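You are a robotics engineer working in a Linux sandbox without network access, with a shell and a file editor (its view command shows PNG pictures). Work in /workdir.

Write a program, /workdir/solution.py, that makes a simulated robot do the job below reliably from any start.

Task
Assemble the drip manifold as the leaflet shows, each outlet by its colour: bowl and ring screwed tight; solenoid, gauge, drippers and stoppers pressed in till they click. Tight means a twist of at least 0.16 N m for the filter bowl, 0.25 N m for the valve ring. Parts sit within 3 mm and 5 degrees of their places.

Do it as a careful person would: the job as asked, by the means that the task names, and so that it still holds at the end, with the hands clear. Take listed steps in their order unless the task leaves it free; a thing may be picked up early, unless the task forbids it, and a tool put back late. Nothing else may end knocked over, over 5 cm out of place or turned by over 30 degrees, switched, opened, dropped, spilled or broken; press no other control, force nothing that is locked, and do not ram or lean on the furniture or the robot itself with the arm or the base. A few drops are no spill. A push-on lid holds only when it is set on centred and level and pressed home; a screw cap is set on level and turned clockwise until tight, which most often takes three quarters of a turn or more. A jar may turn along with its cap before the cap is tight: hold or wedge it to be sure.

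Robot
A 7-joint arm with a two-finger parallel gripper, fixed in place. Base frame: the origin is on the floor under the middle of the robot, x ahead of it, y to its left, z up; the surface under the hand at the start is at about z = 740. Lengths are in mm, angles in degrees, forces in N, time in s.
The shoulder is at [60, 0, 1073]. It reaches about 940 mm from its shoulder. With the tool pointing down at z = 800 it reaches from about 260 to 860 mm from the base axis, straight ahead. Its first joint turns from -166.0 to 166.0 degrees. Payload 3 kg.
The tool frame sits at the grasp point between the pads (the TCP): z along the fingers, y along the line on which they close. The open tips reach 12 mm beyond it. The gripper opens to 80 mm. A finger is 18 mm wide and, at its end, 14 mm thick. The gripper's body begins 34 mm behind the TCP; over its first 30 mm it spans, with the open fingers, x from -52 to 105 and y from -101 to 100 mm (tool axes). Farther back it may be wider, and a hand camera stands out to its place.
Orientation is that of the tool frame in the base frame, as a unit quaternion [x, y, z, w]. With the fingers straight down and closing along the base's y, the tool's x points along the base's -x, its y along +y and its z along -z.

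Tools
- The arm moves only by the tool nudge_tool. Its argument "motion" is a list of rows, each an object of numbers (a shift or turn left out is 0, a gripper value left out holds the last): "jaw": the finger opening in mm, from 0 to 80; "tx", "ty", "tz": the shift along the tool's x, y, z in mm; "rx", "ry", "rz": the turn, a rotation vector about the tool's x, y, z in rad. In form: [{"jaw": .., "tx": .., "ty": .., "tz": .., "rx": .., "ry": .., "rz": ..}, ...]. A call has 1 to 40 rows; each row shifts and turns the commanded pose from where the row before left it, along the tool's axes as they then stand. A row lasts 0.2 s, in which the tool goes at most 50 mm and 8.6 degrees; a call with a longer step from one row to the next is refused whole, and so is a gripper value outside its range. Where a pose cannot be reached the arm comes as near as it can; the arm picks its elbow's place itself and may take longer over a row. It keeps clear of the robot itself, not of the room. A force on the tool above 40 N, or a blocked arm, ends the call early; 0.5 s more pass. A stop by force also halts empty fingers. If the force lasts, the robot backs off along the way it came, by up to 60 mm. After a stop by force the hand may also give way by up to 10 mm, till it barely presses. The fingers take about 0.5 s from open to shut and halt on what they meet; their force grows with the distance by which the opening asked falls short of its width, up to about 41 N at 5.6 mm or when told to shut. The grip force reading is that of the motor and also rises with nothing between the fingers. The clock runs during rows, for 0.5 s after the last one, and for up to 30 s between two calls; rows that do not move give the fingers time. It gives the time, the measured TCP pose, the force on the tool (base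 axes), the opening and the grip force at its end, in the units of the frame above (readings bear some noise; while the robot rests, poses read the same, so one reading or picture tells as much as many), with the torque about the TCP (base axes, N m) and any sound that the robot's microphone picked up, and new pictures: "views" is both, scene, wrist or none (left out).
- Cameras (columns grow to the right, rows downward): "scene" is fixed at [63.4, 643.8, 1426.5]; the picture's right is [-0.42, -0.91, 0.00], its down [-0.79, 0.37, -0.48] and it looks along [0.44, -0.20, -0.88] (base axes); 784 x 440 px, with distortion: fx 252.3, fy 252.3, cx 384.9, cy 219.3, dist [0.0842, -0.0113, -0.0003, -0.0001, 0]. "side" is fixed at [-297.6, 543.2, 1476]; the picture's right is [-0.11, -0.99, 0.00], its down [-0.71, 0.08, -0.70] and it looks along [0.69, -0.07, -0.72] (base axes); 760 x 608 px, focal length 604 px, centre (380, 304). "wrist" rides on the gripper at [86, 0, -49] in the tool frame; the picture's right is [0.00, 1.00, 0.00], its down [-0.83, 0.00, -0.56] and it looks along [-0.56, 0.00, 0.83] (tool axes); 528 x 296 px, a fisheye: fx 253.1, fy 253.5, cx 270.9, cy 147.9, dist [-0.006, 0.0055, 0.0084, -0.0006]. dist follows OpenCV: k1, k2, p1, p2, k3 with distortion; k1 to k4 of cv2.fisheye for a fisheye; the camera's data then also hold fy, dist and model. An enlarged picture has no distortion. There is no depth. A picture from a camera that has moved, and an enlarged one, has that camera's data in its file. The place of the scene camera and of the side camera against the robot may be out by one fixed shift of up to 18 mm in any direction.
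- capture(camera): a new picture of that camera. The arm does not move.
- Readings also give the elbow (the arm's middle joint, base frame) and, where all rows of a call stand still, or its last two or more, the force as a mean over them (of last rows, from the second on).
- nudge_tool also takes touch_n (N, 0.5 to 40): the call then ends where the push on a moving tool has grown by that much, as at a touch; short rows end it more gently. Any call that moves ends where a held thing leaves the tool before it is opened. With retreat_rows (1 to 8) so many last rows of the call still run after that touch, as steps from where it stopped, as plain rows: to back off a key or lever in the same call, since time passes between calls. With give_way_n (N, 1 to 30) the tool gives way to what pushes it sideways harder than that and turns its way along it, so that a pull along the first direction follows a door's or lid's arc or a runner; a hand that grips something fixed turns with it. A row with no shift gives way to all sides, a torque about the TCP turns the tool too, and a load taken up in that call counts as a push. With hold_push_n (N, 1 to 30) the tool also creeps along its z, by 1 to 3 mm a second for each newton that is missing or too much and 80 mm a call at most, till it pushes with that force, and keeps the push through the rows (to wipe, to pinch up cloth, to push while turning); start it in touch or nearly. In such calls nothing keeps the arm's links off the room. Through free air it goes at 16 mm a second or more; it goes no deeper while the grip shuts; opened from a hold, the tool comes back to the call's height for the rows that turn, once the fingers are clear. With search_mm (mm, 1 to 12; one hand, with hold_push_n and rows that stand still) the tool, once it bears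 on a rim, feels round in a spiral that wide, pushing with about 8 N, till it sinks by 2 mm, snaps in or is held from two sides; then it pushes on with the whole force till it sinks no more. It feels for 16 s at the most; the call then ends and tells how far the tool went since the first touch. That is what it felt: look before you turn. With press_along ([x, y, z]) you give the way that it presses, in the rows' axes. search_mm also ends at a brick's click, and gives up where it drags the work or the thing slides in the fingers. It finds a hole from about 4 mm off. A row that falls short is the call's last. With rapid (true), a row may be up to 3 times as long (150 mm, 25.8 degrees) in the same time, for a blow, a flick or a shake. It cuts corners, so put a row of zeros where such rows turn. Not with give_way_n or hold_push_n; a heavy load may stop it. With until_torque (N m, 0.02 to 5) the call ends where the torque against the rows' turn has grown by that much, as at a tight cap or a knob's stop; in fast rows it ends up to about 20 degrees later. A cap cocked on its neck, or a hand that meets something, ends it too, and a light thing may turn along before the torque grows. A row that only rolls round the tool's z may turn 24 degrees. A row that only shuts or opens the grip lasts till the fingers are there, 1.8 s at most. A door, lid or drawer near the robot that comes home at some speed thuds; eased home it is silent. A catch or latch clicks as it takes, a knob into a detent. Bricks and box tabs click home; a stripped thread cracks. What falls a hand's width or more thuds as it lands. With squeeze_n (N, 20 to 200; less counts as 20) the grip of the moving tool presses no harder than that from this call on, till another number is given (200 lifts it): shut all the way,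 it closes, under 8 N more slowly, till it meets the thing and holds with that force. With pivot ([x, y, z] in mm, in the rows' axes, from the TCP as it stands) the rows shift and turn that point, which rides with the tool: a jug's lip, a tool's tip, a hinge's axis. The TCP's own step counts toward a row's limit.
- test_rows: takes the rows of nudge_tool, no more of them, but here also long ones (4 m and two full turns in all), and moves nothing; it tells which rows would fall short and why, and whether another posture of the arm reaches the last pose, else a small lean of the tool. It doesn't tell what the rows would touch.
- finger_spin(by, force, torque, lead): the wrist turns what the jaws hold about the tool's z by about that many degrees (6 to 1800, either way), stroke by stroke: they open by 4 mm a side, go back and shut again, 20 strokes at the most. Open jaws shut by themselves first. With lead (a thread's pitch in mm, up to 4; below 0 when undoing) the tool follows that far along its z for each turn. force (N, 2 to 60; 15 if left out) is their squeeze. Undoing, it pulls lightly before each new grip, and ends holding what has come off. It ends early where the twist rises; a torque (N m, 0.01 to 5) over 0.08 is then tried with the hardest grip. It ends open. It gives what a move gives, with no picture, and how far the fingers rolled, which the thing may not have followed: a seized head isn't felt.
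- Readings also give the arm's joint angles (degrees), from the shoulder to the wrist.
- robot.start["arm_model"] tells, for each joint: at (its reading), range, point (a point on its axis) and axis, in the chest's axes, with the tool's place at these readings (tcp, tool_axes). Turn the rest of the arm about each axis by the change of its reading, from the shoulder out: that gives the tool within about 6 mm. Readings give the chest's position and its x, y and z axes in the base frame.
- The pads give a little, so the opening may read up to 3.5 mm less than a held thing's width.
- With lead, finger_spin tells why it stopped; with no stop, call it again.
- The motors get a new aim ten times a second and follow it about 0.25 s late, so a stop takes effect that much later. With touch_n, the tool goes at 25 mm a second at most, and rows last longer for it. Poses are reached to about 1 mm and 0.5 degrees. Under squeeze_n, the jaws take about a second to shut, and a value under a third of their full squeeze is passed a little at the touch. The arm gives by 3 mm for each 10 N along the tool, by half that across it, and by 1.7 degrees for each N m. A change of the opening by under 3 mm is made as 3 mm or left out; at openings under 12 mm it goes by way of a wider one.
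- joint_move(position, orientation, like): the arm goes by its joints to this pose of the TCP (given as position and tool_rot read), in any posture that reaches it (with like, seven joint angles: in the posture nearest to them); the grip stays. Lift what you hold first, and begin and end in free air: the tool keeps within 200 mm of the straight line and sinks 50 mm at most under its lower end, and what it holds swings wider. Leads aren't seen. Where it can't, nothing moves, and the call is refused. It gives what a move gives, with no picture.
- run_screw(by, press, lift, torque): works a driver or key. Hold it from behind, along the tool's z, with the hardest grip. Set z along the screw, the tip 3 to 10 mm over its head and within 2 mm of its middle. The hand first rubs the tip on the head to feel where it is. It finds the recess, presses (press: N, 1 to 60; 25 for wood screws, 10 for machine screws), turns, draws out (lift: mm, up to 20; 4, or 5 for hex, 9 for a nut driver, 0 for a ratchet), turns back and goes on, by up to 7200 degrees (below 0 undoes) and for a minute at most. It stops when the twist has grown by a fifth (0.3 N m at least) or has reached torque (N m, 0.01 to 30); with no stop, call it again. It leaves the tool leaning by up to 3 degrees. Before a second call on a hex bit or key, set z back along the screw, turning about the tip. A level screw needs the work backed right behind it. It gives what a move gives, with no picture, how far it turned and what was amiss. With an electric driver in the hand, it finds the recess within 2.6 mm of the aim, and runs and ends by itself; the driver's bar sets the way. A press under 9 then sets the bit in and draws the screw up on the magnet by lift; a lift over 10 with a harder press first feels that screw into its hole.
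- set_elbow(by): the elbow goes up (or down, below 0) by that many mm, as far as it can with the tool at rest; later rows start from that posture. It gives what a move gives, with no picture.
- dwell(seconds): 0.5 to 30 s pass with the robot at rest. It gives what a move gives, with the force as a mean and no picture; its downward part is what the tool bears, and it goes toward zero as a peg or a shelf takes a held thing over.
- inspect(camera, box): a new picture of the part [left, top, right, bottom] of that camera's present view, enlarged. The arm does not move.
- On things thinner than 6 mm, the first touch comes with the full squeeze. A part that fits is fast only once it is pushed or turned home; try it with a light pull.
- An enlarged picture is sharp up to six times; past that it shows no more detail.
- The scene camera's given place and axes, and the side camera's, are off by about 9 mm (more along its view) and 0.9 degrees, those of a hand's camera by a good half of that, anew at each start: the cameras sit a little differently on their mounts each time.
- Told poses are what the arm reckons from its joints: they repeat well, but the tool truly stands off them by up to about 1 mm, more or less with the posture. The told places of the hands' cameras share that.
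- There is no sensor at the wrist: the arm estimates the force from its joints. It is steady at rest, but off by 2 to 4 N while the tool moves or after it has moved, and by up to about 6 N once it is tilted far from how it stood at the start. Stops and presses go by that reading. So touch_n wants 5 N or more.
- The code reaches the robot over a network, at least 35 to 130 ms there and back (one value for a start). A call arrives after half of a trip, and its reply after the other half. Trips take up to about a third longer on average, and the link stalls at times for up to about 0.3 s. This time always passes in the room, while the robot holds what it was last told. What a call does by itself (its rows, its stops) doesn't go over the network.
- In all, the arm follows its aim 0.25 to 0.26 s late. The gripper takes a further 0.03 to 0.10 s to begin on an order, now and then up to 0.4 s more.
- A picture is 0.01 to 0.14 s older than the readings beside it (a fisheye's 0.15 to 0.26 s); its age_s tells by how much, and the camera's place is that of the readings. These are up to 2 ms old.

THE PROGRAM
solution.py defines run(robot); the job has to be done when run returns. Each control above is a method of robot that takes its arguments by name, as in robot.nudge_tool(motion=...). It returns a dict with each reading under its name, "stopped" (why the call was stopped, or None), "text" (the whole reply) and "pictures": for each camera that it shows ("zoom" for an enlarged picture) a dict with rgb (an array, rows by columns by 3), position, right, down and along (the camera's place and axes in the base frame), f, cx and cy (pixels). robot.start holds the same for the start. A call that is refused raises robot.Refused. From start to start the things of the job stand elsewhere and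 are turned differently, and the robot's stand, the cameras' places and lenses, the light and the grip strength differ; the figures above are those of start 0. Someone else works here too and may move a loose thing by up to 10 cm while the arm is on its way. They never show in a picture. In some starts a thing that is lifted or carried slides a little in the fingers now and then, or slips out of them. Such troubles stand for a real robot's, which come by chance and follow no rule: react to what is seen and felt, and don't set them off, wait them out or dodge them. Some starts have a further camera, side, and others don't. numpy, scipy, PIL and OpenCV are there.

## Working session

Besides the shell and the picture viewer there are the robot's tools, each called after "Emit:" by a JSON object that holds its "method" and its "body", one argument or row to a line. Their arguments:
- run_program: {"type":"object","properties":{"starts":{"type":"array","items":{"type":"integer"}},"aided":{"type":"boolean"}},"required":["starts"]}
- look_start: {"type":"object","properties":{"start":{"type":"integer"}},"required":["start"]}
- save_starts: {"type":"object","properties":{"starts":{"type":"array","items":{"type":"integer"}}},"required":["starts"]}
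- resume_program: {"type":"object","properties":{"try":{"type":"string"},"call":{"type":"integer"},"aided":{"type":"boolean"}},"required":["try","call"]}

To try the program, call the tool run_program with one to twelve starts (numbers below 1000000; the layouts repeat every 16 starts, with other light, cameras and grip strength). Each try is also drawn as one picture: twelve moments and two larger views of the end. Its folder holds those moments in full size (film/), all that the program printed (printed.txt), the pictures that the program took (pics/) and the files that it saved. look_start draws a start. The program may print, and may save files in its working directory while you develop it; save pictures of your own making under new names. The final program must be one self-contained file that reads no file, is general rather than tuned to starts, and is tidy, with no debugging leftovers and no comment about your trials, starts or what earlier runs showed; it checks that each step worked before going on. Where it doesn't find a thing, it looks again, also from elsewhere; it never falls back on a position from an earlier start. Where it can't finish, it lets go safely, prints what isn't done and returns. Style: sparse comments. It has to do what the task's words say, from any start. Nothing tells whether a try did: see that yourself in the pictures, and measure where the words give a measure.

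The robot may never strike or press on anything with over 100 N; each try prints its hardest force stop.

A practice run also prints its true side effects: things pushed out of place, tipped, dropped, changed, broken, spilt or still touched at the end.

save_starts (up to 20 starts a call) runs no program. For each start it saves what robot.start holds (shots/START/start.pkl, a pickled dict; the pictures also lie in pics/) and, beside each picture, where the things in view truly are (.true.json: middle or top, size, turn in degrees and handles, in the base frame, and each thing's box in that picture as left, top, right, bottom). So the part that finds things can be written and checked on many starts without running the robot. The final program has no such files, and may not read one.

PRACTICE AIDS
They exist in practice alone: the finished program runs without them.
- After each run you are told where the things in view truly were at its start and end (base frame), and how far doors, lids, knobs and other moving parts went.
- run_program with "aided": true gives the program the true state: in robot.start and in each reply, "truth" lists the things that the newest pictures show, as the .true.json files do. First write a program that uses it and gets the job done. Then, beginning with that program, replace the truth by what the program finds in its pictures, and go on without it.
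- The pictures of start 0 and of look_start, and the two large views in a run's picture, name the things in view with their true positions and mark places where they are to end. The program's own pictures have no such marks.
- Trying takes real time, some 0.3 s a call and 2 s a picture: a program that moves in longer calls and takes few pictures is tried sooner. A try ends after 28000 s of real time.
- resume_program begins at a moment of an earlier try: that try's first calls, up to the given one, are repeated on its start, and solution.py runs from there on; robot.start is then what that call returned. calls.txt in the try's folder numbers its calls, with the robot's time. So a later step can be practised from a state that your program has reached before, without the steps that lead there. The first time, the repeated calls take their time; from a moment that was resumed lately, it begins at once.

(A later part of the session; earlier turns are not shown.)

```bash
cd /workdir/runs; ls 026_start202 026_start205; ls 026_start202/pics | wc -l; sed -n 420,900p /workdir/solution.py
```

```text
026_start202:
calls.txt
film
film.png
pics
printed.txt
solution.py

026_start205:
calls.txt
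film
film.png
pics
printed.txt
solution.py
592
def fingers(opening):
    half = opening / 2
    pad = prism([(-9, -6), (9, -6), (9, 12), (-9, 12)], half, half + 14.3)
    bend = [(9.5, -5.5), (14.3, -5.5), (25.5, -22), (25.5, -34), (10, -34), (10, -22)]
    crank = np.array([(x, half + y, z) for y, z in bend for x in (-10.5, 10.5)])
    return [piece * [1, side, 1] for piece in (pad, crank) for side in (1, -1)]


class Solid:
    """Convex pieces in the tool frame."""

    def __init__(self, pieces):
        self.corners = np.vstack(pieces)
        faces = [np.unique(ConvexHull(p).equations.round(5), axis=0) for p in pieces]
        self.faces = np.vstack(faces).astype(np.float32)
        self.first = np.cumsum([0] + [len(f) for f in faces[:-1]])

    def gap(self, position, rot, points):
        if not len(points):
            return np.inf
        local = ((points - position) @ rot).astype(np.float32)
        outside = self.faces[:, :3] @ local.T + self.faces[:, 3:]
        return float(np.maximum.reduceat(outside, self.first, axis=0).min())

    def lowest(self, position, rot):
        return position[2] + float((self.corners @ rot[2]).min())


class Kinematics:
    def __init__(self, start):
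        model = start["arm_model"]
        chest, axes = np.array(start["chest position"]), np.array(start["chest axes"])
        self.zero = np.radians(model["at"])
        self.low, self.high = np.radians(model["range"]).T
        self.points = np.array(model["point"]) @ axes + chest
        self.axes = unit(np.array(model["axis"]) @ axes)
        self.tcp = np.array(start["position"], float)
        self.tool = Rotation.from_quat(start["tool_rot"]).as_matrix()
        self.shoulder = self.points[1]
        self.skews = np.cross(np.eye(3), self.axes[:, None])

    def forward(self, q):
        rot, shift = np.tile(np.eye(3), (len(q), 1, 1)), np.zeros((len(q), 3))
        points, axes = [], []
        for i, skew in enumerate(self.skews):
            points.append(rot @ self.points[i] + shift)
            axes.append(rot @ self.axes[i])
            a = (q[:, i] - self.zero[i])[:, None, None]
            rot = rot @ (np.eye(3) + np.sin(a) * skew + (1 - np.cos(a)) * (skew @ skew))
            shift = points[-1] - rot @ self.points[i]
        return rot @ self.tcp + shift, rot @ self.tool, np.stack(points, 1), np.stack(axes, 1)

    def solve(self, positions, rots, seeds, rounds=40):
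        """Joint angles for a batch of poses, and which of the poses they reach."""
        q = np.array(seeds, float)
        spare = np.radians(3)
        for step in range(rounds + 1):
            at, rot, points, axes = self.forward(q)
            error = np.hstack([(positions - at) / 300, turn_vector(rots @ rot.transpose(0, 2, 1))])
            if step == rounds:
                return q, np.linalg.norm(error, axis=1) < 0.003
            jac = np.concatenate([np.cross(axes, at[:, None] - points) / 300, axes], 2)
            inverse = jac @ np.linalg.inv(jac.transpose(0, 2, 1) @ jac + 4e-4 * np.eye(6))
            ease = 0.25 * (np.exp((self.low - q) / 0.25) - np.exp((q - self.high) / 0.25))
            ease[:, 2] -= 0.1 * q[:, 2]
            ease *= step < rounds - 8
            error -= np.einsum("nji,nj->ni", jac, ease)
            move = np.einsum("nji,ni->nj", inverse, error) + ease
            move *= 0.4 / np.maximum(np.abs(move).max(1, keepdims=True), 0.4)
            q = np.clip(q + move, self.low + spare, self.high - spare)

    def strain(self, q):
        """How awkward postures are: near joint limits, stretched out, or with the elbow swung."""
        room = np.degrees(np.minimum(q - self.low, self.high - q))
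        d = np.degrees(q)
        return (np.exp(-(room - 3) / 9).sum(1) * 4 + np.exp(-(d[:, 3] - 27) / 10) * 3
                + (d[:, 2] / 60) ** 2 + (d[:, 4] / 120) ** 2)

    def postures(self, positions, rots):
        """The easiest posture for each pose and its strain, which is infinite out of reach."""
        starts = [(0, 0, 60, 0), (0, 0, 60, -150), (0, 0, 60, 90), (0, 70, 40, -60), (0, -70, 40, 0),
                  (25, -70, 40, -170), (-25, 70, 40, -170)]
        out = positions - self.shoulder
        seeds = np.array([[[np.degrees(np.arctan2(o[1], o[0])) - q3, 25, q3, 100, q5, q6, q7]
                           for o in out] for q3, q5, q6, q7 in starts]).reshape(-1, 7)
        count = len(starts)
        q, reached = self.solve(np.tile(positions, (count, 1)), np.tile(rots, (count, 1, 1)), np.radians(seeds))
        strain = np.where(reached & (q[:, 3] > np.radians(27)), self.strain(q), np.inf).reshape(count, -1)
        best, each = strain.argmin(0), np.arange(len(positions))
        return q.reshape(count, -1, 7)[best, each], strain[best, each]


# ---------------------------------------------------------------- seeing the manifold

def warmth(image):
    return np.log((image[..., 0] + 4) / (image[..., 2] + 4))


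def square(count, cell):
    steps = np.arange(-count, count + 1) * cell
    return np.dstack([*np.meshgrid(steps, steps), np.zeros((len(steps),) * 2)])


def spot_manifold(view):
    """A rough frame of the manifold from its grey shape on the brown board, and a score."""
    warm = warmth(blur(view.image, 0.7))
    wood = np.percentile(warm[warm > np.median(warm)], 40)
    grey = np.clip((wood - 0.15 - warm) / 0.2, 0, 1) * (view.image.mean(2) > 60)
    cell = 5.0
    places = view.on_level(view.centre, TABLE + 52)[0] + square(160, cell)
    plan = view.warp(grey * (1 - view.hidden), places)
    best = (-1, None)
    for yaw in range(0, 360, 3):
        u, v, _ = np.moveaxis(square(44, cell) @ Frame(0, 0, yaw).axes - [110, 0, 0], 2, 0)
        block = np.maximum(np.abs(u) - 80, np.abs(v) - 36)
        pipe = np.minimum.reduce([np.maximum(np.abs(u + 180) - 100, np.abs(v) - 12),
                                  np.hypot(u - VALVE.top[0], v) - 30, np.hypot(u - FILTER.top[0], v) - 22])
        edge = np.minimum(block, pipe)
        regions = [(block < 0, 0.5), (pipe < 0, 0.5), ((edge > 6) & (edge < 30), -1)]
        kernel = sum(weight * region / region.sum() for region, weight in regions)
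        score = cv2.filter2D(plan, -1, kernel.astype(np.float32), borderType=cv2.BORDER_CONSTANT)
        at = np.unravel_index(score.argmax(), score.shape)
        if score[at] > best[0]:
            best = (float(score[at]), Frame(*(places[at] + 110 * heading(yaw))[:2], yaw))
    return best[1], best[0]


def rim_response(view, light, frame, port, count, cell):
    """How much there is of a rim with a dark inside, at each shift of the port by up to `count` cells."""
    pad = int((port.radius + 3) / cell)
    places = frame.world(port.top - 0.5 * UP + square(count + pad, cell))
    seen = view.warp(1 - view.hidden, places) > 0.9
    seen = cv2.erode(seen.astype(np.uint8), np.ones((5, 5), np.uint8))
    slope = np.array(np.gradient(blur(view.warp(light, places), max(0.6, 0.45 / cell)))[::-1]) / cell
    slope *= seen / (np.linalg.norm(slope, axis=0) + 0.06)
    offsets = square(pad, cell)
    ring = np.exp(-((np.linalg.norm(offsets, axis=2) - port.radius - 0.5) / max(0.7, cell)) ** 2)
    kernels = np.moveaxis(unit(offsets), 2, 0) * ring / ring.sum()
    return sum(cv2.filter2D(s, -1, k.astype(np.float32)) for s, k in zip(slope, kernels))[pad:-pad, pad:-pad]


def match_ports(view, frame, ports, reach, swing):
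    """Shifts `frame` by up to `reach` and turns it by up to `swing` till its ports fall on rims; with a score."""
    light = np.log(view.image.mean(2) + 10)
    cell = 0.5 if reach < 25 else 1.0
    middle = np.mean([port.top for port in ports], 0)
    levers = np.array([port.top - middle for port in ports]) * [1, 1, 0]
    count = int(reach / cell)
    spare = int(np.abs(levers).max() * np.radians(swing) / cell) + 2
    responses = [rim_response(view, light, frame, port, count + spare, cell) for port in ports]
    best = (-np.inf, None)
    for yaw in sorted(np.linspace(-swing, swing, 2 * spare - 3), key=abs):
        moves = np.round((levers @ Frame(0, 0, yaw).axes.T - levers) / cell).astype(int) + spare
        score = sum(r[j:j + 2 * count + 1, i:i + 2 * count + 1] for r, (i, j, _) in zip(responses, moves))
        j, i = np.unravel_index(score.argmax(), score.shape)
        if score[j, i] - 0.01 * abs(yaw) > best[0]:
            best = (score[j, i] - 0.01 * abs(yaw), [(i - count) * cell, (j - count) * cell, yaw])
    return frame.nudged(best[1], middle), best[0]


def match_outlets(view, frame, reach, swing):
    """The outlets' frame in a view whose camera may stand nearer or farther than it is told to."""
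    for heights, limits in ((np.arange(-21, 22, 3.5), (reach, swing)), (np.arange(-2.4, 2.5, 1.2), (3, 1.5))):
        tries = [match_ports(view, frame.nudged([0, 0, 0, dz]), OUTLETS, *limits) for dz in heights]
        frame = max(tries, key=lambda found: found[1])[0]
    return fit_rims(view, frame, OUTLETS, [3, 3, 3, 30])


def rim_edges(view, frame, ports, reach):
    """Finds both edges of the ports' chamfers within `reach` mm: own points, pixels and directions."""
    rim = circle(32)
    local = np.vstack([port.top - lip * UP + (port.radius + 1 - lip) * rim for port in ports for lip in (0, 1)])
    outward = np.tile(rim, (2 * len(ports), 1))
    pixels = view.project(frame.world(local))
    normal = unit(view.project(frame.world(local + 0.1 * np.cross(UP, outward))) - pixels)[:, ::-1] * [1, -1]
    normal *= np.sign(np.sum((view.project(frame.world(local + 0.1 * outward)) - pixels) * normal, 1))[:, None]
    span = max(1.5, reach * view.scale(frame.world(local.mean(0))))
    offsets = np.linspace(-span, span, int(4 * span) + 1)
    profiles = view.sample(blur(view.image.mean(2), 0.8), pixels[:, None] + offsets[:, None] * normal[:, None])
    offset, strength, inner = peak(np.gradient(profiles, offsets, axis=1), offsets)
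    facing = (unit(view.eye - frame.world(local)) @ frame.axes * (UP - outward)).sum(1) > 0.15
    good = inner & facing & (strength > 0.022 * profiles.mean(1)) & view.shows(pixels, span)
    return local[good], (pixels + offset[:, None] * normal)[good], normal[good]


def rim_misfit(view, frame, edges):
    local, pixels, normal = edges
    return np.sum((view.project(frame.world(local)) - pixels) * normal, 1)


def fit_rims(view, frame, ports, spread):
    """Refines `frame`, which may be off by `spread` (x, y, yaw, z), and counts the rim points that bear it out."""
    middle = np.mean([port.top for port in ports], 0)
    scale = view.scale(frame.world(middle))
    x = np.zeros(4)
    for reach in (0.7, 0.45, 0.45):
        edges = rim_edges(view, frame.nudged(x, middle), ports, reach)
        if len(edges[0]) < 10:
            return frame, 0
        fit = least_squares(lambda d: np.r_[rim_misfit(view, frame.nudged(d, middle), edges) / scale, 0.3 * d / spread],
                            x, loss="soft_l1", f_scale=0.1)
        x = fit.x
    return frame.nudged(x, middle), int(np.sum(np.abs(fit.fun[:-4]) < 0.15))


def fit_mount(views, frame):
    """Fits the hand camera's seat and the manifold's frame to several views of the outlets."""
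    found = [(view, *match_outlets(view, frame, 25, 4)) for view in views]
    edges = [(view, rim_edges(view, own, OUTLETS, 0.45)) for view, own, support in found if support > 120]
    if len(edges) < 3:
        raise Trouble("the outlets can't be made out")

    def misfit(x):
        sags = x[10:].reshape(-1, 3)
        rims = [rim_misfit(view.remount(x[4:10]), frame.nudged(x[:4] + [a, b, 0, c]), seen)
                / view.scale(frame.world(UP)) for (view, seen), (a, b, c) in zip(edges, sags)]
        return np.concatenate(rims + [0.3 * x[3:] / np.r_[0.6, 5, 5, 5, 0.6, 0.6, 0.6, [0.35] * sags.size]])

    x = least_squares(misfit, np.zeros(10 + 3 * len(edges))).x
    fit = least_squares(misfit, x, loss="soft_l1", f_scale=0.3)
    if np.median(np.abs(fit.fun)) > 0.15:
        raise Trouble("the views of the outlets disagree")
    return frame.nudged(fit.x[:4]), fit.x[4:10]


# ---------------------------------------------------------------- seeing the parts

def paint(view, part, shape, corner=(0, 0), zoom=1.0):
    """The part's picture as band numbers counted from 1, with the colours of these numbers."""
    kind = part.kind
    pixels = (view.project(part.rings(kind.profile, 20)) - corner) * zoom
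    heights = kind.profile[:, 1]
    eye = (view.eye - part.foot) @ part.axis
    canvas = np.zeros(shape, np.uint8)
    for i in sorted(np.flatnonzero(np.diff(heights) > 0), key=lambda i: -abs(heights[i:i + 2].mean() - eye)):
        fill(canvas, pixels[i:i + 2], int(i) + 1)
    colours = [None] + kind.colours
    for radius, height, colour, side in kind.marks:
        if side * (eye - height) > 0:
            fill(canvas, (view.project(part.rings(np.array([[radius, height]]), 20)) - corner) * zoom, len(colours))
            colours.append(colour)
    return canvas, colours


class Patch:
    """A cut-out of a view's colour maps round a part of some kind, to compare with painted parts."""

    def __init__(self, view, kind, point, cells=56):
        self.view = view
        radius = np.hypot(kind.radius, kind.height / 2) * 1.35 + 4
        middle = view.project(point)
        rim = view.project(point + radius * circle(8)[:, :2] @ np.array(across(unit(point - view.eye))))
        half = np.abs(rim - middle).max()
        self.corner, self.zoom, self.shape = middle - half, cells / (2 * half), (cells, cells)
        steps = (np.arange(cells) + 0.5) / self.zoom
        self.pixels = (self.corner + np.dstack(np.meshgrid(steps, steps))).astype(np.float32)
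        self.seen = self.cut(1 - view.hidden) > 0.5
        self.maps = {name: self.cut(view.colours[name]) * self.seen for name in kind.palette | {"white", "hole"}}
        if kind is SPRING:
            self.maps["grey"] = cv2.morphologyEx(self.maps["grey"], cv2.MORPH_CLOSE, np.ones((5, 5)))
        self.own = np.maximum.reduce([self.maps[name] for name in kind.palette])

    def cut(self, image):
        return cv2.remap(image.astype(np.float32), self.pixels - 0.5, None, cv2.INTER_LINEAR)

    def paint(self, part):
        return paint(self.view, part, self.shape, self.corner, self.zoom)

    def visible(self, part):
        body = self.paint(part)[0] > 0
        return (body & self.seen).sum() / max(1, body.sum())

    def setting(self, part):
        """The share of the part's surroundings that is bare bench."""
        body = (self.paint(part)[0] > 0).astype(np.uint8)
        halo = (cv2.dilate(body, np.ones((15, 15))) > cv2.dilate(body, np.ones((5, 5)))) & self.seen
        return 1 - self.cut(self.view.colours["matter"])[halo].sum() / (halo.sum() + 1)

    def agreement(self, part):
        """Overlap of the painted part with its colours, from 0 to 1."""
        canvas, colours = self.paint(part)
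        body = canvas > 0
        hits, sizes = {}, {}
        for number in np.unique(canvas[body]):
            name = colours[number]
            if name in self.maps:
                band = (canvas == number) & self.seen
                hits[name] = hits.get(name, 0) + self.maps[name][band].sum()
                sizes[name] = sizes.get(name, 0) + band.sum()
        if "steel" in hits:  # it looks like the bench wherever it mirrors it
            sizes["steel"] = hits["steel"] + 0.15 * (sizes["steel"] - hits["steel"])
        size = sum(sizes.values())
        if size < 12:
            return 0.0
        halo = cv2.dilate(body.astype(np.uint8), np.ones((11, 11), np.uint8)).astype(bool) & ~body
        weakest = min(hits[c] / sizes[c] for c in sizes if sizes[c] > 0.1 * size)
        hidden = 1 - (body & self.seen).sum() / body.sum()
        return float(sum(hits.values()) / (size + self.own[halo].sum()) * min(1, 0.4 + weakest) * (1 - 0.3 * hidden))


def recognise(view, pixel, kind, floor):
    """The resting poses of `kind` that explain the spot at `pixel` best."""
    found = []
    for tilt in kind.rests:
        level = Part.resting(kind, np.zeros(2), tilt, 0, floor).middle[2]
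        middle = view.on_level(pixel, level)[0]
        patch = Patch(view, kind, middle)

        def scored(x):
            part = Part.resting(kind, x[:2], tilt, x[2], floor)
            part.score = patch.agreement(part) * (1 - 0.05 * kind.rests.index(tilt))
            return part

        def centred(yaw):
            at = middle
            for _ in range(1 if patch.seen.all() else 3):
                canvas, colours = patch.paint(Part.resting(kind, at, tilt, yaw, floor))
                shown = np.isin(canvas, [n for n, c in enumerate(colours) if c in patch.maps]) & patch.seen
                if shown.any():
                    at = at + middle - view.on_level(patch.pixels[shown].mean(0), level)[0]
            return np.r_[at[:2], yaw]

        standing = tilt in (0, 180)
        starts = [(x, scored(x)) for x in map(centred, [0] if standing else range(0, 360, 24))]
        moves = np.kron(np.diag([1, 1, 4])[:2 if standing else 3], [[1], [-1]])
        for x, part in sorted(starts, key=lambda start: -start[1].score)[:3]:
            for step in (2.0, 2.0, 1.0, 1.0, 0.5):
                if part.score > 0.3:
                    for move in moves * step:
                        other = scored(x + move)
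                        if other.score > part.score:
                            x, part = x + move, other
            if not any(angle_between(part.facing(other.axis).axis, other.axis) < 12 for other in found):
                found.append(part)
    ranked = sorted(found, key=lambda part: -part.score)
    return [part for part in ranked if part in ranked[:2] or part is found[0]]


def spots(view, kind):
    """Middles of the patches of colour that are about as large as `kind`."""
    mask = (np.maximum.reduce([view.colours[c] for c in kind.palette]) > 0.45) & (view.hidden == 0)
    gap = max(1, int(view.scale(view.on_level([view.width / 2, view.height / 2], TABLE)[0])))
    mask = cv2.morphologyEx(mask.astype(np.uint8), cv2.MORPH_CLOSE, np.ones((2 * gap + 1,) * 2, np.uint8))
    small, large = sorted([np.pi * kind.radius ** 2, 1.4 * kind.radius * kind.height])
    found = []
    for outline in cv2.findContours(mask, cv2.RETR_EXTERNAL, cv2.CHAIN_APPROX_NONE)[0]:
        m = cv2.moments(outline)
        if m["m00"] > 8:
            pixel = np.array([m["m10"], m["m01"]]) / m["m00"] + 0.5
            area = (m["m00"] + len(outline) / 2) / view.scale(view.on_level(pixel, TABLE + 15)[0]) ** 2
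            if (0.2 if kind is GAUGE else 0.45) * small < area < 2.6 * large:
                found.append(pixel)
    return found


def contour(view, part):
    """Points on the part's visible outline, with outward directions and the colour inside."""
    kind = part.kind
    eye = view.eye - part.foot
    level = eye @ part.axis
    away = length(eye - level * part.axis)
    front = unit(eye - level * part.axis) if away > 1e-6 else across(part.axis)[0]
    plane = np.array([front, np.cross(part.axis, front)])
    closed = np.vstack([[0, 0], kind.profile, [0, kind.height]])
    normals = unit(np.diff(closed, axis=0)[:, ::-1] * [1, -1])
    colours = [None] + kind.colours[:-1] + [None]
    points, outs, inside, outer = [], [], [], []

    def add(r, h, radial, out, colour, on_outline=True):
        points.append(part.foot + np.reshape(h, (-1, 1)) * part.axis + np.reshape(r, (-1, 1)) * radial)
        outs.append(np.broadcast_to(out, points[-1].shape))
        inside.extend([colour] * len(points[-1]))
        outer.extend([on_outline] * len(points[-1]))

    def rim(r, h, radial, hint, colour, on_outline=True):
        ray = part.foot + h * part.axis + r * radial - view.eye
        out = unit(np.cross(ray, np.cross(part.axis, radial)))
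        out *= np.sign(np.sum(out * (hint[0] * radial + hint[1] * part.axis), 1))[:, None]
        add(r, h, radial, out, colour, on_outline)

    for i, (nr, nh) in enumerate(normals):
        (r0, h0), (r1, h1) = closed[i:i + 2]
        cosine = (r0 - nh * (level - h0) / nr) / max(away, 1e-6) if abs(nr) > 1e-6 else 2
        count = int((h1 - h0) / 1.0)
        if abs(cosine) < 1 and count:
            t = (np.arange(count) + 0.5) / count
            for side in (1, -1):
                radial = np.array([cosine, side * np.sqrt(1 - cosine ** 2)]) @ plane
                add(r0 + t * (r1 - r0), h0 + t * (h1 - h0), radial, nr * radial + nh * part.axis, colours[i])
        if i:
            around = circle(max(8, int(2 * np.pi * r0)))[:, :2]
            facing = [n[0] * (away * around[:, 0] - r0) + n[1] * (level - h0) for n in normals[i - 1:i + 1]]
            edge = around[facing[0] * facing[1] < 0]
            colour = colours[i] if h1 > h0 else colours[i - 1]
            rim(r0, h0, edge @ plane, normals[i - 1] + normals[i], colour)
    for r, h, colour, side in kind.marks:
        if colour and side * (level - h) > 0.35 * away:
            around = circle(int(2 * np.pi * r))[:, :2]
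            rim(r, h, around @ plane, (1, 0), colour, False)
    points, outs, inside, outer = np.vstack(points), np.vstack(outs), np.array(inside), np.array(outer)
    pixels = view.project(points)
    normal = unit(view.project(points + 0.05 * outs) - pixels)
    body = paint(view, part, view.hidden.shape)[0] > 0
    covered = view.sample(body.astype(np.float32), pixels + (1.5 + 0.35 * view.scale(part.middle)) * normal) > 0.3
    good = view.shows(pixels, 4) & ~(outer & covered)
    return points[good], pixels[good], normal[good], inside[good]


def edge_offsets(view, pixels, normal, inside, span, coarse):
    """How far the picture's edges lie outside the model's, in pixels, and which of them count."""
    offsets = np.arange(-span, span + 0.01, 1.0 if coarse else 0.5)
    if coarse:
        width = max(2, int(span / 2))
        longer = np.arange(-width, len(offsets) + width) - span
        steps = np.zeros((len(pixels), len(offsets)))
        kernel = np.r_[np.linspace(0.3, 1, width), 0, -np.linspace(1, 0.3, width)] / (0.65 * width)
        for name in set(inside):
            own = inside == name
            profiles = view.sample(view.colours[name], pixels[own, None] + longer[:, None] * normal[own, None])
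            steps[own] = np.lib.stride_tricks.sliding_window_view(profiles, len(kernel), axis=1) @ kernel
        offset, strength, inner = peak(steps, offsets)
        return offset, inner & (strength > 0.25)
    profiles = view.sample(np.sqrt(blur(view.image, 0.9) + 2), pixels[:, None] + offsets[:, None] * normal[:, None])
    change = np.gradient(profiles, axis=1)
    tint = change - profiles * (change.sum(2) / profiles.sum(2))[..., None]
    offset, strength, inner = peak(np.linalg.norm(change, axis=2) + 2 * np.linalg.norm(tint, axis=2), offsets)
    return offset, inner & (strength > 0.07)


def fit_part(view, part, basis, spread, pivot, reach=3.0):
    """Fits a pose to the edges. `spread` is how far it may be off: along, and in degrees round, `basis`.

    The result's score is the share of its outline that lies on an edge.
    """
    x = np.zeros(6)
    spread = np.array(spread, float) * np.repeat([1, np.pi / 180], 3)
    scale = view.scale(part.middle)
    fitted = part
    stages = [(reach, True), (reach, True), (max(1.2, reach / 2), True), (1.0, True), (0.6, False), (0.45, False)]
    for span, coarse in stages:
        points, pixels, normal, inside = contour(view, fitted)
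        if len(points) < 12:
            return Part(part.kind, part.foot, part.axis)
        offset, good = edge_offsets(view, pixels, normal, inside, max(2.0, span * scale), coarse)
        slope = np.stack([np.sum((view.project(points + 0.1 * b) - pixels) * normal, 1) / 0.1 for b in np.eye(3)], 1)
        jac = np.hstack([slope @ basis, np.cross(points - pivot - basis @ x[:3], slope) @ basis])[good] / scale
        misfit, step = offset[good] / scale, np.zeros(6)
        for soft in np.geomspace(span, span / 4, 6):
            weight = 1 / (1 + ((misfit - jac @ step) / soft) ** 2) / (1.0 if coarse else 0.3)
            weighted = jac.T * weight
            step = np.linalg.solve(weighted @ jac + np.diag(spread ** -2), weighted @ misfit - x / spread ** 2)
        x += step
        fitted = part.moved(basis @ x[:3], turn(basis @ x[3:]), pivot)
    fitted.score = float(np.sum(np.abs(misfit - jac @ step) < 0.3) / len(points))
    return fitted


def measured(view, part):
    """A recognised part, fitted to its edges; its score weighs both its colours and its outline."""
    along = heading(bearing(part.axis))
    standing = abs(part.axis[2]) > 0.99
    spread = [3, 3, 0.3, 0.7, 0.7, 0.1] if standing else [3, 3, 0.3, 0.1, 1.5, 8]
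    fitted = fit_part(view, part, np.column_stack([along, np.cross(UP, along), UP]), spread, part.middle, 2.0)
    patch = Patch(view, part.kind, fitted.middle)
    rest = int(np.abs(np.array(part.kind.rests) - part.tilt).argmin())
    visible = patch.visible(fitted)
    fitted.score = 0.55 * patch.agreement(fitted) + 0.45 * fitted.score - 0.03 * rest
    fitted.score *= ramp(patch.setting(fitted), 0.3, 0.75) * ramp(visible, 0.3, 0.8)
    fitted.sight = view.sight(fitted.middle) * visible ** 3
    if part.kind is BOWL and standing:
        top = view.project(fitted.middle + BOWL.height / 2 * UP + square(4, 2.5))
        hollow = np.percentile(view.sample(view.colours["shade"], top), 20) < 0.16
        fitted.score += 0.1 * hollow if hollow == (part.axis[2] < 0) else -0.25
    return fitted.facing(UP - unit(fitted.middle * [1, 1, 0]) / 2)


# ---------------------------------------------------------------- seeing the leaflet and the racks

SHEET_LEAN = np.radians(30)
PLAN_DOTS = np.array([(160.8, 46.3) + 0.367 * outlet.top[:2] for outlet in OUTLETS])
```

View /workdir/runs/026_start205/film.png

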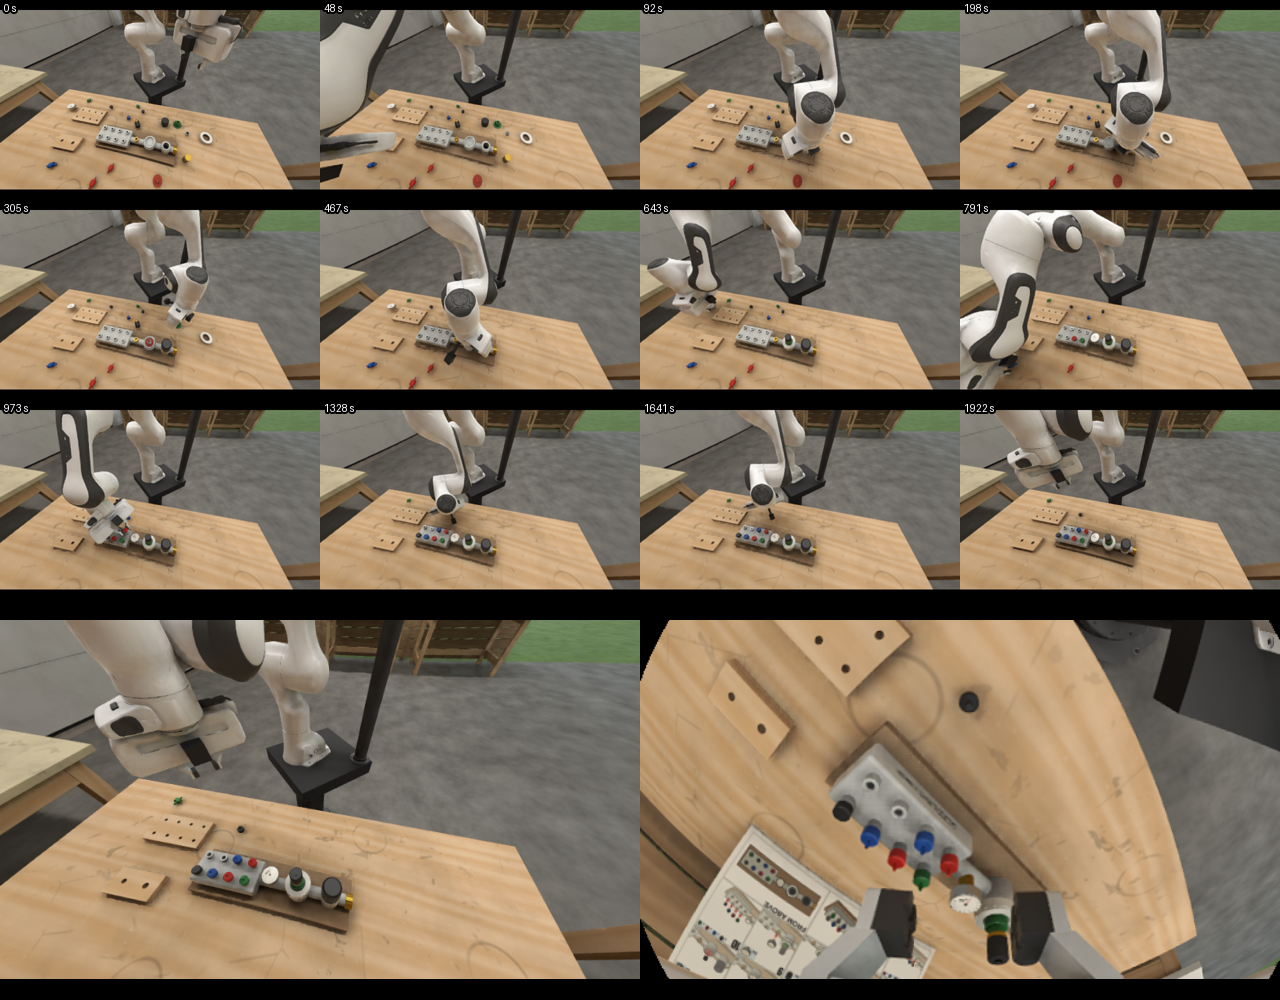

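```bash
sed -n 1090,1560p /workdir/solution.py
```

```text
            stopped = self.call("nudge_tool", motion=rows[first:first + 40], **options)
            if stopped:
                return stopped
        return None

    def line(self, pose, step=40.0, rest=0, **options):
        shift, spin = pose.position - self.position, turn_vector(self.rot.T @ pose.rot)
        count = int(max(length(shift) / step, np.degrees(length(spin)) / 7.5)) + 1
        rows = [row(shift @ self.rot @ turn(spin * i / count) / count, spin / count) for i in range(count)]
        return self.nudge(rows + [row()] * rest, **options)

    def glide(self, pose, step=40.0, rest=0, **options):
        stopped = self.line(pose, step, rest, **options)
        if stopped or length(self.position - pose.position) > 8:
            raise Trouble(f"the hand didn't get there: {stopped}")

    def descend(self, pose):
        """Comes straight down in shrinking steps, each of which corrects the one before."""
        for height, step in ((18, 35), (6, 12), (0, 6)):
            if self.position[2] > pose.position[2] + height + 1:
                self.glide(pose.raised(height), step, touch_n=16)
        for _ in range(2):
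            if length(self.position - pose.position) > 0.6:
                self.glide(pose)

    def swing(self, pose):
        stopped = self.call("joint_move", position=pose.position.tolist(), like=np.degrees(pose.joints).tolist(),
                            orientation=Rotation.from_matrix(pose.rot).as_quat().tolist())
        if stopped or length(self.position - pose.position) > 8:
            raise Trouble(f"the arm didn't get there: {stopped}")

    def weigh(self, shift=np.zeros(3)):
        """Makes a small step and gives the force at rest after it."""
        stopped = self.nudge([row(shift @ self.rot), row(), row()])
        if stopped:
            raise Trouble(f"a small step was stopped: {stopped}")
        return self.force

    def jaws(self, opening, **options):
        self.nudge([{"jaw": float(np.clip(opening, 0, 80))}], **options)

    def camera(self, pose):
        """The hand camera as it would stand at that pose, with no fresh picture."""
        right, down, along = (pose.rot @ self.eye_axes).T
        place = {"position": pose.position + pose.rot @ self.eye, "right": right, "down": down, "along": along}
        return View(self.lens | place, self.mount)

    def picture(self, point=None, size=None):
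        """A view from the hand: all of it, or `size` mm round `point`."""
        if point is None:
            picture = self.robot.capture(camera="wrist")["pictures"]["wrist"]
        else:
            camera = self.camera(self.pose)
            limit = np.array([camera.width, camera.height])
            half = np.clip(size / 2 * camera.scale(point), 44, camera.height / 2 - 2)
            middle = np.clip(camera.project(point), half + 1, limit - half - 1)
            box = np.round([*(middle - half), *(middle + half)]).astype(int).tolist()
            picture = self.robot.inspect(camera="wrist", box=box)["pictures"]["zoom"]
        view = View(picture, self.mount, self.gain)
        view.hide(fingers(self.opening), self.pose)
        return view


# ---------------------------------------------------------------- the bench and where the hand fits

def stub(radius, height, foot, axis=UP):
    return Part(Kind("", [(radius, 0), (radius, height)], ()), np.array(foot, float), np.array(axis, float)).skin


MANIFOLD_SKIN = np.vstack([
    grid((-310, 90), (-55, 55), 15, 8), grid((-80, 80), (-36, 36), 55, 5), stub(15, 245, (-325, 0, 35), (1, 0, 0)),
    stub(22, 40, FILTER.at(22)), stub(17, 8, FILTER.at(62)), stub(30.5, 30, VALVE.at(27)), stub(25, 11, VALVE.at(57)),
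    stub(10, 15, GAUGE_PORT.at(47)), *[stub(8.5, 10, outlet.at(56)) for outlet in OUTLETS]])


MANIFOLD_HULLS = [grid((-82, 82), (-38, 38), z, 200) for z in (15, 67)], [
    grid((-327, -80), (-17, 17), z, 300) for z in (15, 64)], [
    circle(12) * 33 + VALVE.at(z) for z in (15, 70)], [circle(12) * 25 + FILTER.at(z) for z in (15, 72)]


class Bench:
    """What is known of the things on the bench."""

    def __init__(self):
        self.frame = self.leaflet = self.missed = None
        self.racks = np.zeros((0, 3))
        self.loose = []
        self.fitted = []
        self.trodden = []
        self.blemishes = []

    def placed(self, part):
        """From the manifold's frame to the base frame."""
        return part.moved(self.frame.world(np.zeros(3)), self.frame.axes)

    def obstacles(self, without=None):
        parts = [part for part in self.loose if part is not without] + [self.placed(part) for part in self.fitted]
        stand = np.vstack([sheet(grid((-215, 215), (-5, 302), 0, 14)), grid((-215, 215), (0, 195), 6, 20),
                           grid((-800, 800), (0, 400), 0, 30)[:, [0, 2, 1]] + [0, 230, 0]])
        return np.vstack([self.frame.world(MANIFOLD_SKIN), self.leaflet.world(stand), self.racks]
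                         + [part.skin for part in parts])

    def is_open(self, port):
        return all(length((part.foot - port.top)[:2]) > 1 for part in self.fitted)

    def note_racks(self, view):
        tops = spot_racks(view)
        if len(self.racks) and len(tops):
            tops = tops[cKDTree(self.racks).query(tops)[0] > 7]
        self.racks = np.vstack([self.racks, tops])

    def floor_plan(self):
        """Places that lie between things that were seen on the bench, and so are on it too."""
        known = np.vstack([self.frame.world(MANIFOLD_SKIN[::20]), self.racks, *self.trodden])[:, :2]
        places = self.frame.world(grid((-900, 700), (-400, 400), 0, 30))
        sides = ConvexHull(known).equations
        return places[(places[:, :2] @ sides[:, :2].T + sides[:, 2] < -20).all(1)]

    def mask(self, view):
        """Hides the manifold and the leaflet in the view, but not the known parts in front of the leaflet."""
        paper = np.zeros_like(view.hidden)
        for u, v in itertools.product(range(-220, 200, 110), range(-6, 300, 104)):
            tile = grid((u, u + 110), (v, v + 104), 0, 60)
            for corners in (self.leaflet.world(sheet(tile)), self.leaflet.world(tile * [1, 0.66, 0])):
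                if ((corners - view.eye) @ view.axes[:, 2]).min() > 0:
                    fill(paper, view.project(corners), 1)
        for part in self.loose:
            if part.score > 0.65:
                fill(paper, view.project(part.rings(part.kind.profile + [2, 0], 12)), 0)
        view.hidden |= paper
        for hull in MANIFOLD_HULLS:
            fill(view.hidden, view.project(self.frame.world(np.vstack(hull))), 1)
        for part in self.fitted:
            view.cover(self.placed(part), 2)
        return view

    def in_range(self, point):
        return length(self.frame.local(point) - [-120, 0, 0]) < 700

    def floor(self, point):
        """The height of what lies under a point: the bench, the manifold's board or a rack."""
        x, y, _ = self.frame.local(point)
        if -310 < x < 90 and abs(y) < 55:
            return self.frame.z + 15
        return self.frame.z + 18 * (np.sum(np.linalg.norm((self.racks - point)[:, :2], axis=1) < 9) > 2)

    def doubts(self, view):
        """Places at which the view differs from what is known, or shows it much better."""
        matter = ((view.colours["matter"] > 0.45) & (view.hidden == 0)).astype(np.uint8)
        places = []
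        for part in self.loose:
            sight = view.sight(part.middle)
            if sight > 0.2 and view.shows(view.project(part.middle)):
                patch = Patch(view, part.kind, part.middle)
                if patch.visible(part) > 0.85 and (patch.agreement(part) < 0.35 or sight > 2 * part.sight):
                    places.append(part.middle)
            fill(matter, view.project(part.rings(part.kind.profile + [3, 0], 12)), 0)
        matter = cv2.morphologyEx(matter, cv2.MORPH_CLOSE, np.ones((3, 3), np.uint8))
        count, labels = cv2.connectedComponents(cv2.morphologyEx(matter, cv2.MORPH_OPEN, np.ones((3, 3), np.uint8)))
        for label in range(1, count):
            blob = (labels == label).astype(np.uint8)
            place = view.on_level(np.argwhere(blob).mean(0)[::-1] + 0.5, TABLE + 12)[0]
            around = (cv2.dilate(blob, np.ones((13, 13))) > cv2.dilate(blob, np.ones((7, 7)))) & (view.hidden == 0)
            if (view.sight(place) > 0.2 and self.in_range(place) and 130 < blob.sum() / view.scale(place) ** 2 < 5000
                    and view.colours["wood"][around].sum() > 0.4 * around.sum()
                    and all(length((place - other)[:2]) > 10 for other in self.blemishes)):
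                places.append(place)
        return places

    def learn(self, view, place):
        """Notes the parts that an enlarged view shows round that place, and returns the nearest."""
        found = []
        for kind in KINDS:
            for pixel in spots(view, kind):
                if length(pixel - view.project(place)) < 36 * view.scale(place):
                    found += recognise(view, pixel, kind, self.floor(view.on_level(pixel, TABLE + 15)[0]))
        found = [part for part in sorted(found, key=lambda part: -part.score)[:8] if part.score > 0.35]
        found += [part for part in self.loose if length(part.middle - place) < 5]
        found = sorted((measured(view, part) for part in found), key=lambda part: -part.score)
        parts, explained = [], np.zeros(view.hidden.shape, bool)
        for part in found:
            body = paint(view, part, explained.shape)[0] > 0
            apart = (body & explained).sum() < 0.25 * min(body.sum(), explained.sum() + 1)
            if apart and part.score > (0.62 if parts else 0.38 if part.kind is self.missed else 0.5):
                parts.append(part)
                explained |= body
        taken = [(place, 12)] + [(part.middle, part.kind.radius + 4) for part in parts]
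        self.loose = [part for part in self.loose if all(length((part.middle - at)[:2]) > reach for at, reach in taken)]
        self.loose += parts
        self.trodden += [part.middle for part in parts if part.score > 0.65]
        if not parts and view.shows(view.project(place + 30 * circle(12))).all():
            self.blemishes.append(place)
        return min(parts, key=lambda part: length(part.middle - place), default=None)

    def has(self, kind, place, reach):
        return any(part.kind is kind and length(part.middle - place) < reach for part in self.loose)


def hand(opening, held=None):
    load = [] if held is None else [held.rings(held.kind.profile, 10).reshape(-1, 3)]
    return Solid(HAND_BODY + fingers(opening) + load)


def near(points, position, reach=340):
    return points[np.linalg.norm(points - position, axis=1) < reach]


class Planner:
    def __init__(self, arm, bench):
        self.arm, self.bench, self.kinematics = arm, bench, arm.kinematics
        self.goal, self.shunned = arm.pose, []

    def bad_name(self, pose):
        """How often things have gone wrong with the hand at much the same pose."""
        return sum(length((pose.position - other.position)[:2]) < 25 and np.trace(pose.rot.T @ other.rot) > 2.85
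                   for other in self.shunned)

    def workable(self, poses, solid, points, margin, rise=0.0):
        """Those of the poses that the arm reaches with the hand clear, also `rise` higher; easiest first."""
        clear = []
        for pose in poses:
            if solid.lowest(pose.position, pose.rot) > self.bench.frame.z + min(margin, 0.7):
                around = near(points, pose.position)
                gap = solid.gap(pose.position, pose.rot, around)
                if gap > margin and all(solid.gap(pose.position + h * UP, pose.rot, around) > margin
                                        for h in np.arange(15, min(rise, 50), 15)):
                    cost = pose.cost + 3 * np.exp((margin - gap) / 4) + 3 * self.bad_name(pose)
                    clear.append(Pose(pose.position, pose.rot, cost))
        if not clear:
            return []
        positions, rots = np.array([p.position for p in clear]), np.array([p.rot for p in clear])
        joints, strain = self.kinematics.postures(positions, rots)
        higher, reached = self.kinematics.solve(positions + rise * UP, rots, joints, 12)
        for pose, q, cost in zip(clear, higher, np.where(reached, strain, np.inf)):
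            pose.joints, pose.cost = q, pose.cost + cost + 0.1 * np.abs(q - self.arm.joints).max()
        return sorted((pose for pose in clear if np.isfinite(pose.cost)), key=lambda pose: pose.cost)

    def outlooks(self, point, distances, pitches=(30, 15, 0, -15), yaws=range(0, 360, 30)):
        """Poses from which the hand camera looks at `point`, steeply and from near if it can."""
        gaze = self.arm.eye_axes[:, 2]
        poses = [Pose(point - rot @ (self.arm.eye + distance * gaze), rot, 0.6 * i + 0.5 * k)
                 for i, pitch in enumerate(pitches) for rot in (attitude(yaw, pitch) for yaw in yaws)
                 for k, distance in enumerate(distances)]
        return self.workable(poses, hand(80, self.arm.held), self.bench.obstacles(), 25)

    def lifted(self, pose, height):
        position = pose.position + height * UP
        joints, reached = self.kinematics.solve(position[None], pose.rot[None], pose.joints[None], 16)
        return Pose(position, pose.rot, joints=joints[0]) if reached[0] else None

    def legs(self, start, end, solid, points):
        """The stops of a move by the joints, or None where that would come too near to something."""
        share = np.linspace(0, 1, int(np.abs(end.joints - start.joints).max() / 0.06) + 6)[:, None]
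        joints = start.joints + share * (end.joints - start.joints)
        positions, rots = self.kinematics.forward(joints)[:2]
        gaps = [min(solid.gap(p, r, near(points, p)), solid.lowest(p, r) - TABLE) for p, r in zip(positions, rots)]
        if min(gaps) < min(25, gaps[0] - 3, gaps[-1] - 3):
            return None
        astray = np.linalg.norm(positions - start.position - share * (end.position - start.position), axis=1).max()
        if astray < 120 and positions[:, 2].min() > min(start.position[2], end.position[2]) - 30:
            return [end]
        return [Pose(positions[i], rots[i], joints=joints[i]) for i in (len(share) // 3, 2 * len(share) // 3)] + [end]

    def swing(self, stop, splits=3):
        """Moves by the joints; a move that is refused is made in halves, and at last in a straight line."""
        try:
            self.arm.swing(stop)
        except Refusal:
            if not splits:
                return self.arm.glide(stop)
            joints = (self.arm.joints + stop.joints) / 2
            positions, rots = self.kinematics.forward(joints[None])[:2]
            self.swing(Pose(positions[0], rots[0], joints=joints), splits - 1)
            self.swing(stop, splits - 1)

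    def travel(self, goal):
        """Takes the hand to `goal`, no higher over the things on the way than it has to."""
        self.goal = goal
        solid = hand(self.arm.opening, self.arm.held)
        points = self.bench.obstacles()[::2]
        heights = (0, 35, 70, 120, 180, 260)
        starts = {h: self.lifted(self.arm.pose, h) for h in heights}
        ends = {h: self.lifted(goal, h) for h in heights}
        for up, down in sorted(itertools.product(heights, heights), key=lambda h: sum(h) + 0.5 * max(h)):
            stops = starts[up] and ends[down] and self.legs(starts[up], ends[down], solid, points)
            if stops:
                if up:
                    self.arm.glide(starts[up])
                for stop in stops:
                    self.swing(stop)
                if down:
                    self.arm.glide(goal, rest=1)
                else:
                    self.arm.nudge([row()])
                return
        raise Trouble("no clear way was found")


PITCHES = (0, 10, -10, 20, -20, 28, -28, 33, 37, 42, 47, 53)


@dataclass
class Grasp:
    pose: Pose
    height: float
    width: float
    squeeze: float
    slack: float = 0.0
    blind: bool = False

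    @property
    def opening(self):
        return min(80, self.width + self.slack + 13)

    def settled(self, part):
        """The part, given in the tool frame, as the closing pads centre it and bring it into line."""
        if abs(part.axis[1]) > 0.7:
            return part.moved(-part.middle * [0, 1, 0])
        axis = unit(part.axis * [1, 0, 1])
        return Part(part.kind, part.at(self.height) * [1, 0, 1] - self.height * axis, axis)


def upright_pitch(held):
    """The tool's pitch at which the held part stands upright."""
    return float(np.degrees(np.arctan2(held.axis[0], -held.axis[2])))


def working_pitches(part, step):
    """The pitches at which the part may be taken for that step, the best first; none if it has to be righted."""
    if part.tilt > {"screw": 4, "drop": 15, "press": 180}[step.way]:
        return []
    return [0] if step.way == "screw" else [pitch for pitch in (0, -12, 15, 30, 45, 40) if part.tilt - pitch < 52]


class Handler(Planner):
    """Chooses how to take parts, and how to put them in or down."""

    def grasps(self, part, rots, hold, obstacles, shift=np.zeros(3)):
        solid, point = hand(Grasp(None, *hold).opening), part.at(hold[0]) + shift
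        poses = []
        for rot, cost in rots:
            position = point - 3.2 * rot[:, 2]
            position[2] += max(0, part.lowest + FLOOR_GAP - solid.lowest(position, rot))
            poses.append(Pose(position, rot, cost))
        poses = [pose for pose in poses if pose.position[2] - point[2] < 10]
        return [Grasp(pose, *hold) for pose in self.workable(poses, solid, obstacles, 2, HOVER)]

    def working_grasps(self, part, pitch, obstacles):
        yaws = range(0, 360, 15) if part.tilt < 15 else [bearing(-part.axis)]
        return self.grasps(part, [(attitude(yaw, pitch), 0) for yaw in yaws], HOLDS[part.kind], obstacles)

    def direct_grasp(self, part, step):
        """A grasp in which the part can go straight to its place, if there is one."""
        obstacles = self.bench.obstacles(part)
        for pitch in working_pitches(part, step):
            for grasp in self.working_grasps(part, pitch, obstacles)[:1]:
                if grasp.pose.cost < 12 and self.placings(step, grasp.pose.relative(part), obstacles):
                    return grasp
        return None

    def any_grasp(self, part, step):
        """A grasp in which the part can be laid out afresh; a lying one swivels into line with the pads."""
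        obstacles, along, found = self.bench.obstacles(part), bearing(part.axis), []
        hold = HOLDS[part.kind] if part.tilt < 15 else FALLEN_HOLDS.get(part.kind, HOLDS[part.kind])
        righting = not working_pitches(part, step)

        def consider(cost, hold, yaws, rolls=(0,), shift=np.zeros(3)):
            if all(grasp.pose.cost > cost for grasp in found):
                rots = []
                for yaw, pitch, roll in itertools.product(yaws, PITCHES, rolls):
                    rot = attitude(yaw, pitch, roll)
                    askew = righting * max(0, angle_between(-rot[:, 2], part.axis) - 45)
                    rots.append((rot, cost + abs(pitch) / 15 + abs(roll) / 3 + askew / 4))
                found.extend(self.grasps(part, rots, hold, obstacles, shift))

        def both_ways(yaw, skew):
            return {yaw + side * skew + back for side in (1, -1) for back in (0, 180)}

        if abs(part.axis[2]) > 0.96:
            consider(0, hold, range(0, 360, 15))
        else:
            for skew in range(0, 55, 9):
                slack = 0.6 * part.kind.height * max(0, np.sin(np.radians(skew - 9)))
                consider(skew / 6, (*hold, slack), both_ways(along, skew), (0, 9, -9))
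        if abs(part.tilt - 90) < 5 and part.kind.height < 60:
            endwise = part.kind.height / 2, part.kind.height, hold[2]
            for skew, side in ((0, 0), (7, 0), (0, 5.5), (0, -5.5), (13, 0), (19, 0)):
                consider(4 + 10 * righting + skew / 4 + abs(side) / 2, endwise, both_ways(along + 90, skew),
                         shift=side * heading(along + 90))
        return min(found, key=lambda grasp: grasp.pose.cost, default=None)

    def wide_grasp(self, part):
        """A pinch from above with room to spare, for a part whose pose can't be told."""
        obstacles, kind = self.bench.obstacles(part), part.kind
        width = 2 * kind.radius
        hold = (kind.height / 2 if kind is not SCREEN or part.tilt > 15 else HOLDS[kind][0]), 8, 30, width + 6, True
        slender = kind.height > 1.5 * width and part.tilt > 15
        rots = [(attitude(bearing(part.axis) + skew + back, pitch), abs(pitch) / 10 + slender * abs(skew) / 10)
                for skew in range(-75, 91, 15) for back in (0, 180) for pitch in (0, 20, -20, 37)]
        shut = hand(width - 4)
        return next((grasp for grasp in self.grasps(part, rots, hold, obstacles)
                     if shut.gap(grasp.pose.position, grasp.pose.rot, obstacles) > 2), None)

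    def placings(self, step, held, obstacles):
        """Tool poses at which the held part is home; a part that drops in may be let go a little higher."""
        solid, frame = hand(HOLDS[step.kind][1] + 5), self.bench.frame
        rots = [attitude(yaw, upright_pitch(held)) for yaw in frame.yaw + np.arange(0, 360, 10)]
        for height in (0, 4, 8) if step.way == "drop" else (0,):
            foot = frame.world(step.port.at(step.seat + height))
            poses = self.workable([Pose(foot - rot @ held.foot, rot) for rot in rots], solid, obstacles, 0.7, 110)
            if poses and step.way == "screw":
                centred = (self.kinematics.low[6] + self.kinematics.high[6]) / 2
                return sorted(poses, key=lambda pose: pose.cost + abs(pose.joints[6] - centred))
            if poses:
                return poses
        return []

    def righted(self):
        """The tool's attitude at which the held part is as upright as it can be put down."""
        held, solid = self.arm.held, hand(self.arm.opening + 13)
        upright = upright_pitch(held)
        rots = [attitude(0, pitch) for pitch in sorted([np.clip(upright, -55, 60), *range(-54, 61, 3)],
                                                       key=lambda pitch: abs(wrap(pitch - upright)))]
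        return next((rot for rot in rots if solid.lowest(-held.turned(rot).lowest * UP, rot) > 0.5), self.arm.rot)

    def way_back(self, grasp):
        """The pose at which the held part is back where it was taken."""
        self.shunned.append(grasp.pose)
        for pose in self.workable([grasp.pose], hand(self.arm.opening), self.bench.obstacles(), 0, HOVER):
            return pose
        raise Trouble("there is no room to put a part down")

    def parking(self, step, grasp):
        """A pose at which to put the held part down so that it can be taken again for its step."""
        arm, obstacles, held = self.arm, self.bench.obstacles(), self.arm.held
        righting = grasp.blind or (not working_pitches(grasp.pose.carry(held), step) and abs(held.axis[1]) < 0.5)
        rot = self.righted() if righting and not grasp.blind else grasp.pose.rot
        tipped = held.turned(rot)
        out = (self.bench.floor_plan() - self.kinematics.shoulder) * [1, 1, 0]
        spots = out + self.kinematics.shoulder * [1, 1, 0]
        room = cKDTree(obstacles[:, :2]).query(spots[:, :2])[0] - np.hypot(held.kind.radius, held.kind.height / 2)
        costs = (np.linalg.norm((spots - arm.position)[:, :2], axis=1) / 200
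                 + ((np.linalg.norm(out, axis=1) - 500) / 150) ** 2 + 2 * np.exp((20 + 50 * righting - room) / 25))
        solid = hand(arm.opening + 13)
        for index in [i for i in np.argsort(costs) if room[i] > 15][:120]:
            options = []
            for swing in range(0, 360, 45) if righting or abs(tipped.axis[2]) > 0.96 else (0, 30, -30, 60, -60):
                spin = turn(np.radians(bearing(out[index]) + swing - bearing(-tipped.axis)) * UP)
                laid = tipped.turned(spin)
                position = spots[index] - laid.middle * [1, 1, 0] + (self.bench.frame.z + 0.6 - laid.lowest) * UP
                laid = laid.moved(position)
                cost = (righting and laid.tilt > 45) * (1 - np.cos(np.radians(swing)))
                for pitch in [] if righting else working_pitches(laid, step)[:1]:
                    cost = min([np.inf] + [again.pose.cost for again in self.working_grasps(laid, pitch, obstacles)])
                if cost < 4:
                    options.append(Pose(position, spin @ rot, cost))
            options = self.workable(options, solid, obstacles, 6, HOVER)
            if options:
                return options[0]
        return self.way_back(grasp)


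# ---------------------------------------------------------------- looking round

class Scout:
    """Finds out, with the hand camera, where things are."""

    def __init__(self, arm, bench, planner):
        self.arm, self.bench, self.planner = arm, bench, planner
        self.surveys = 0
```

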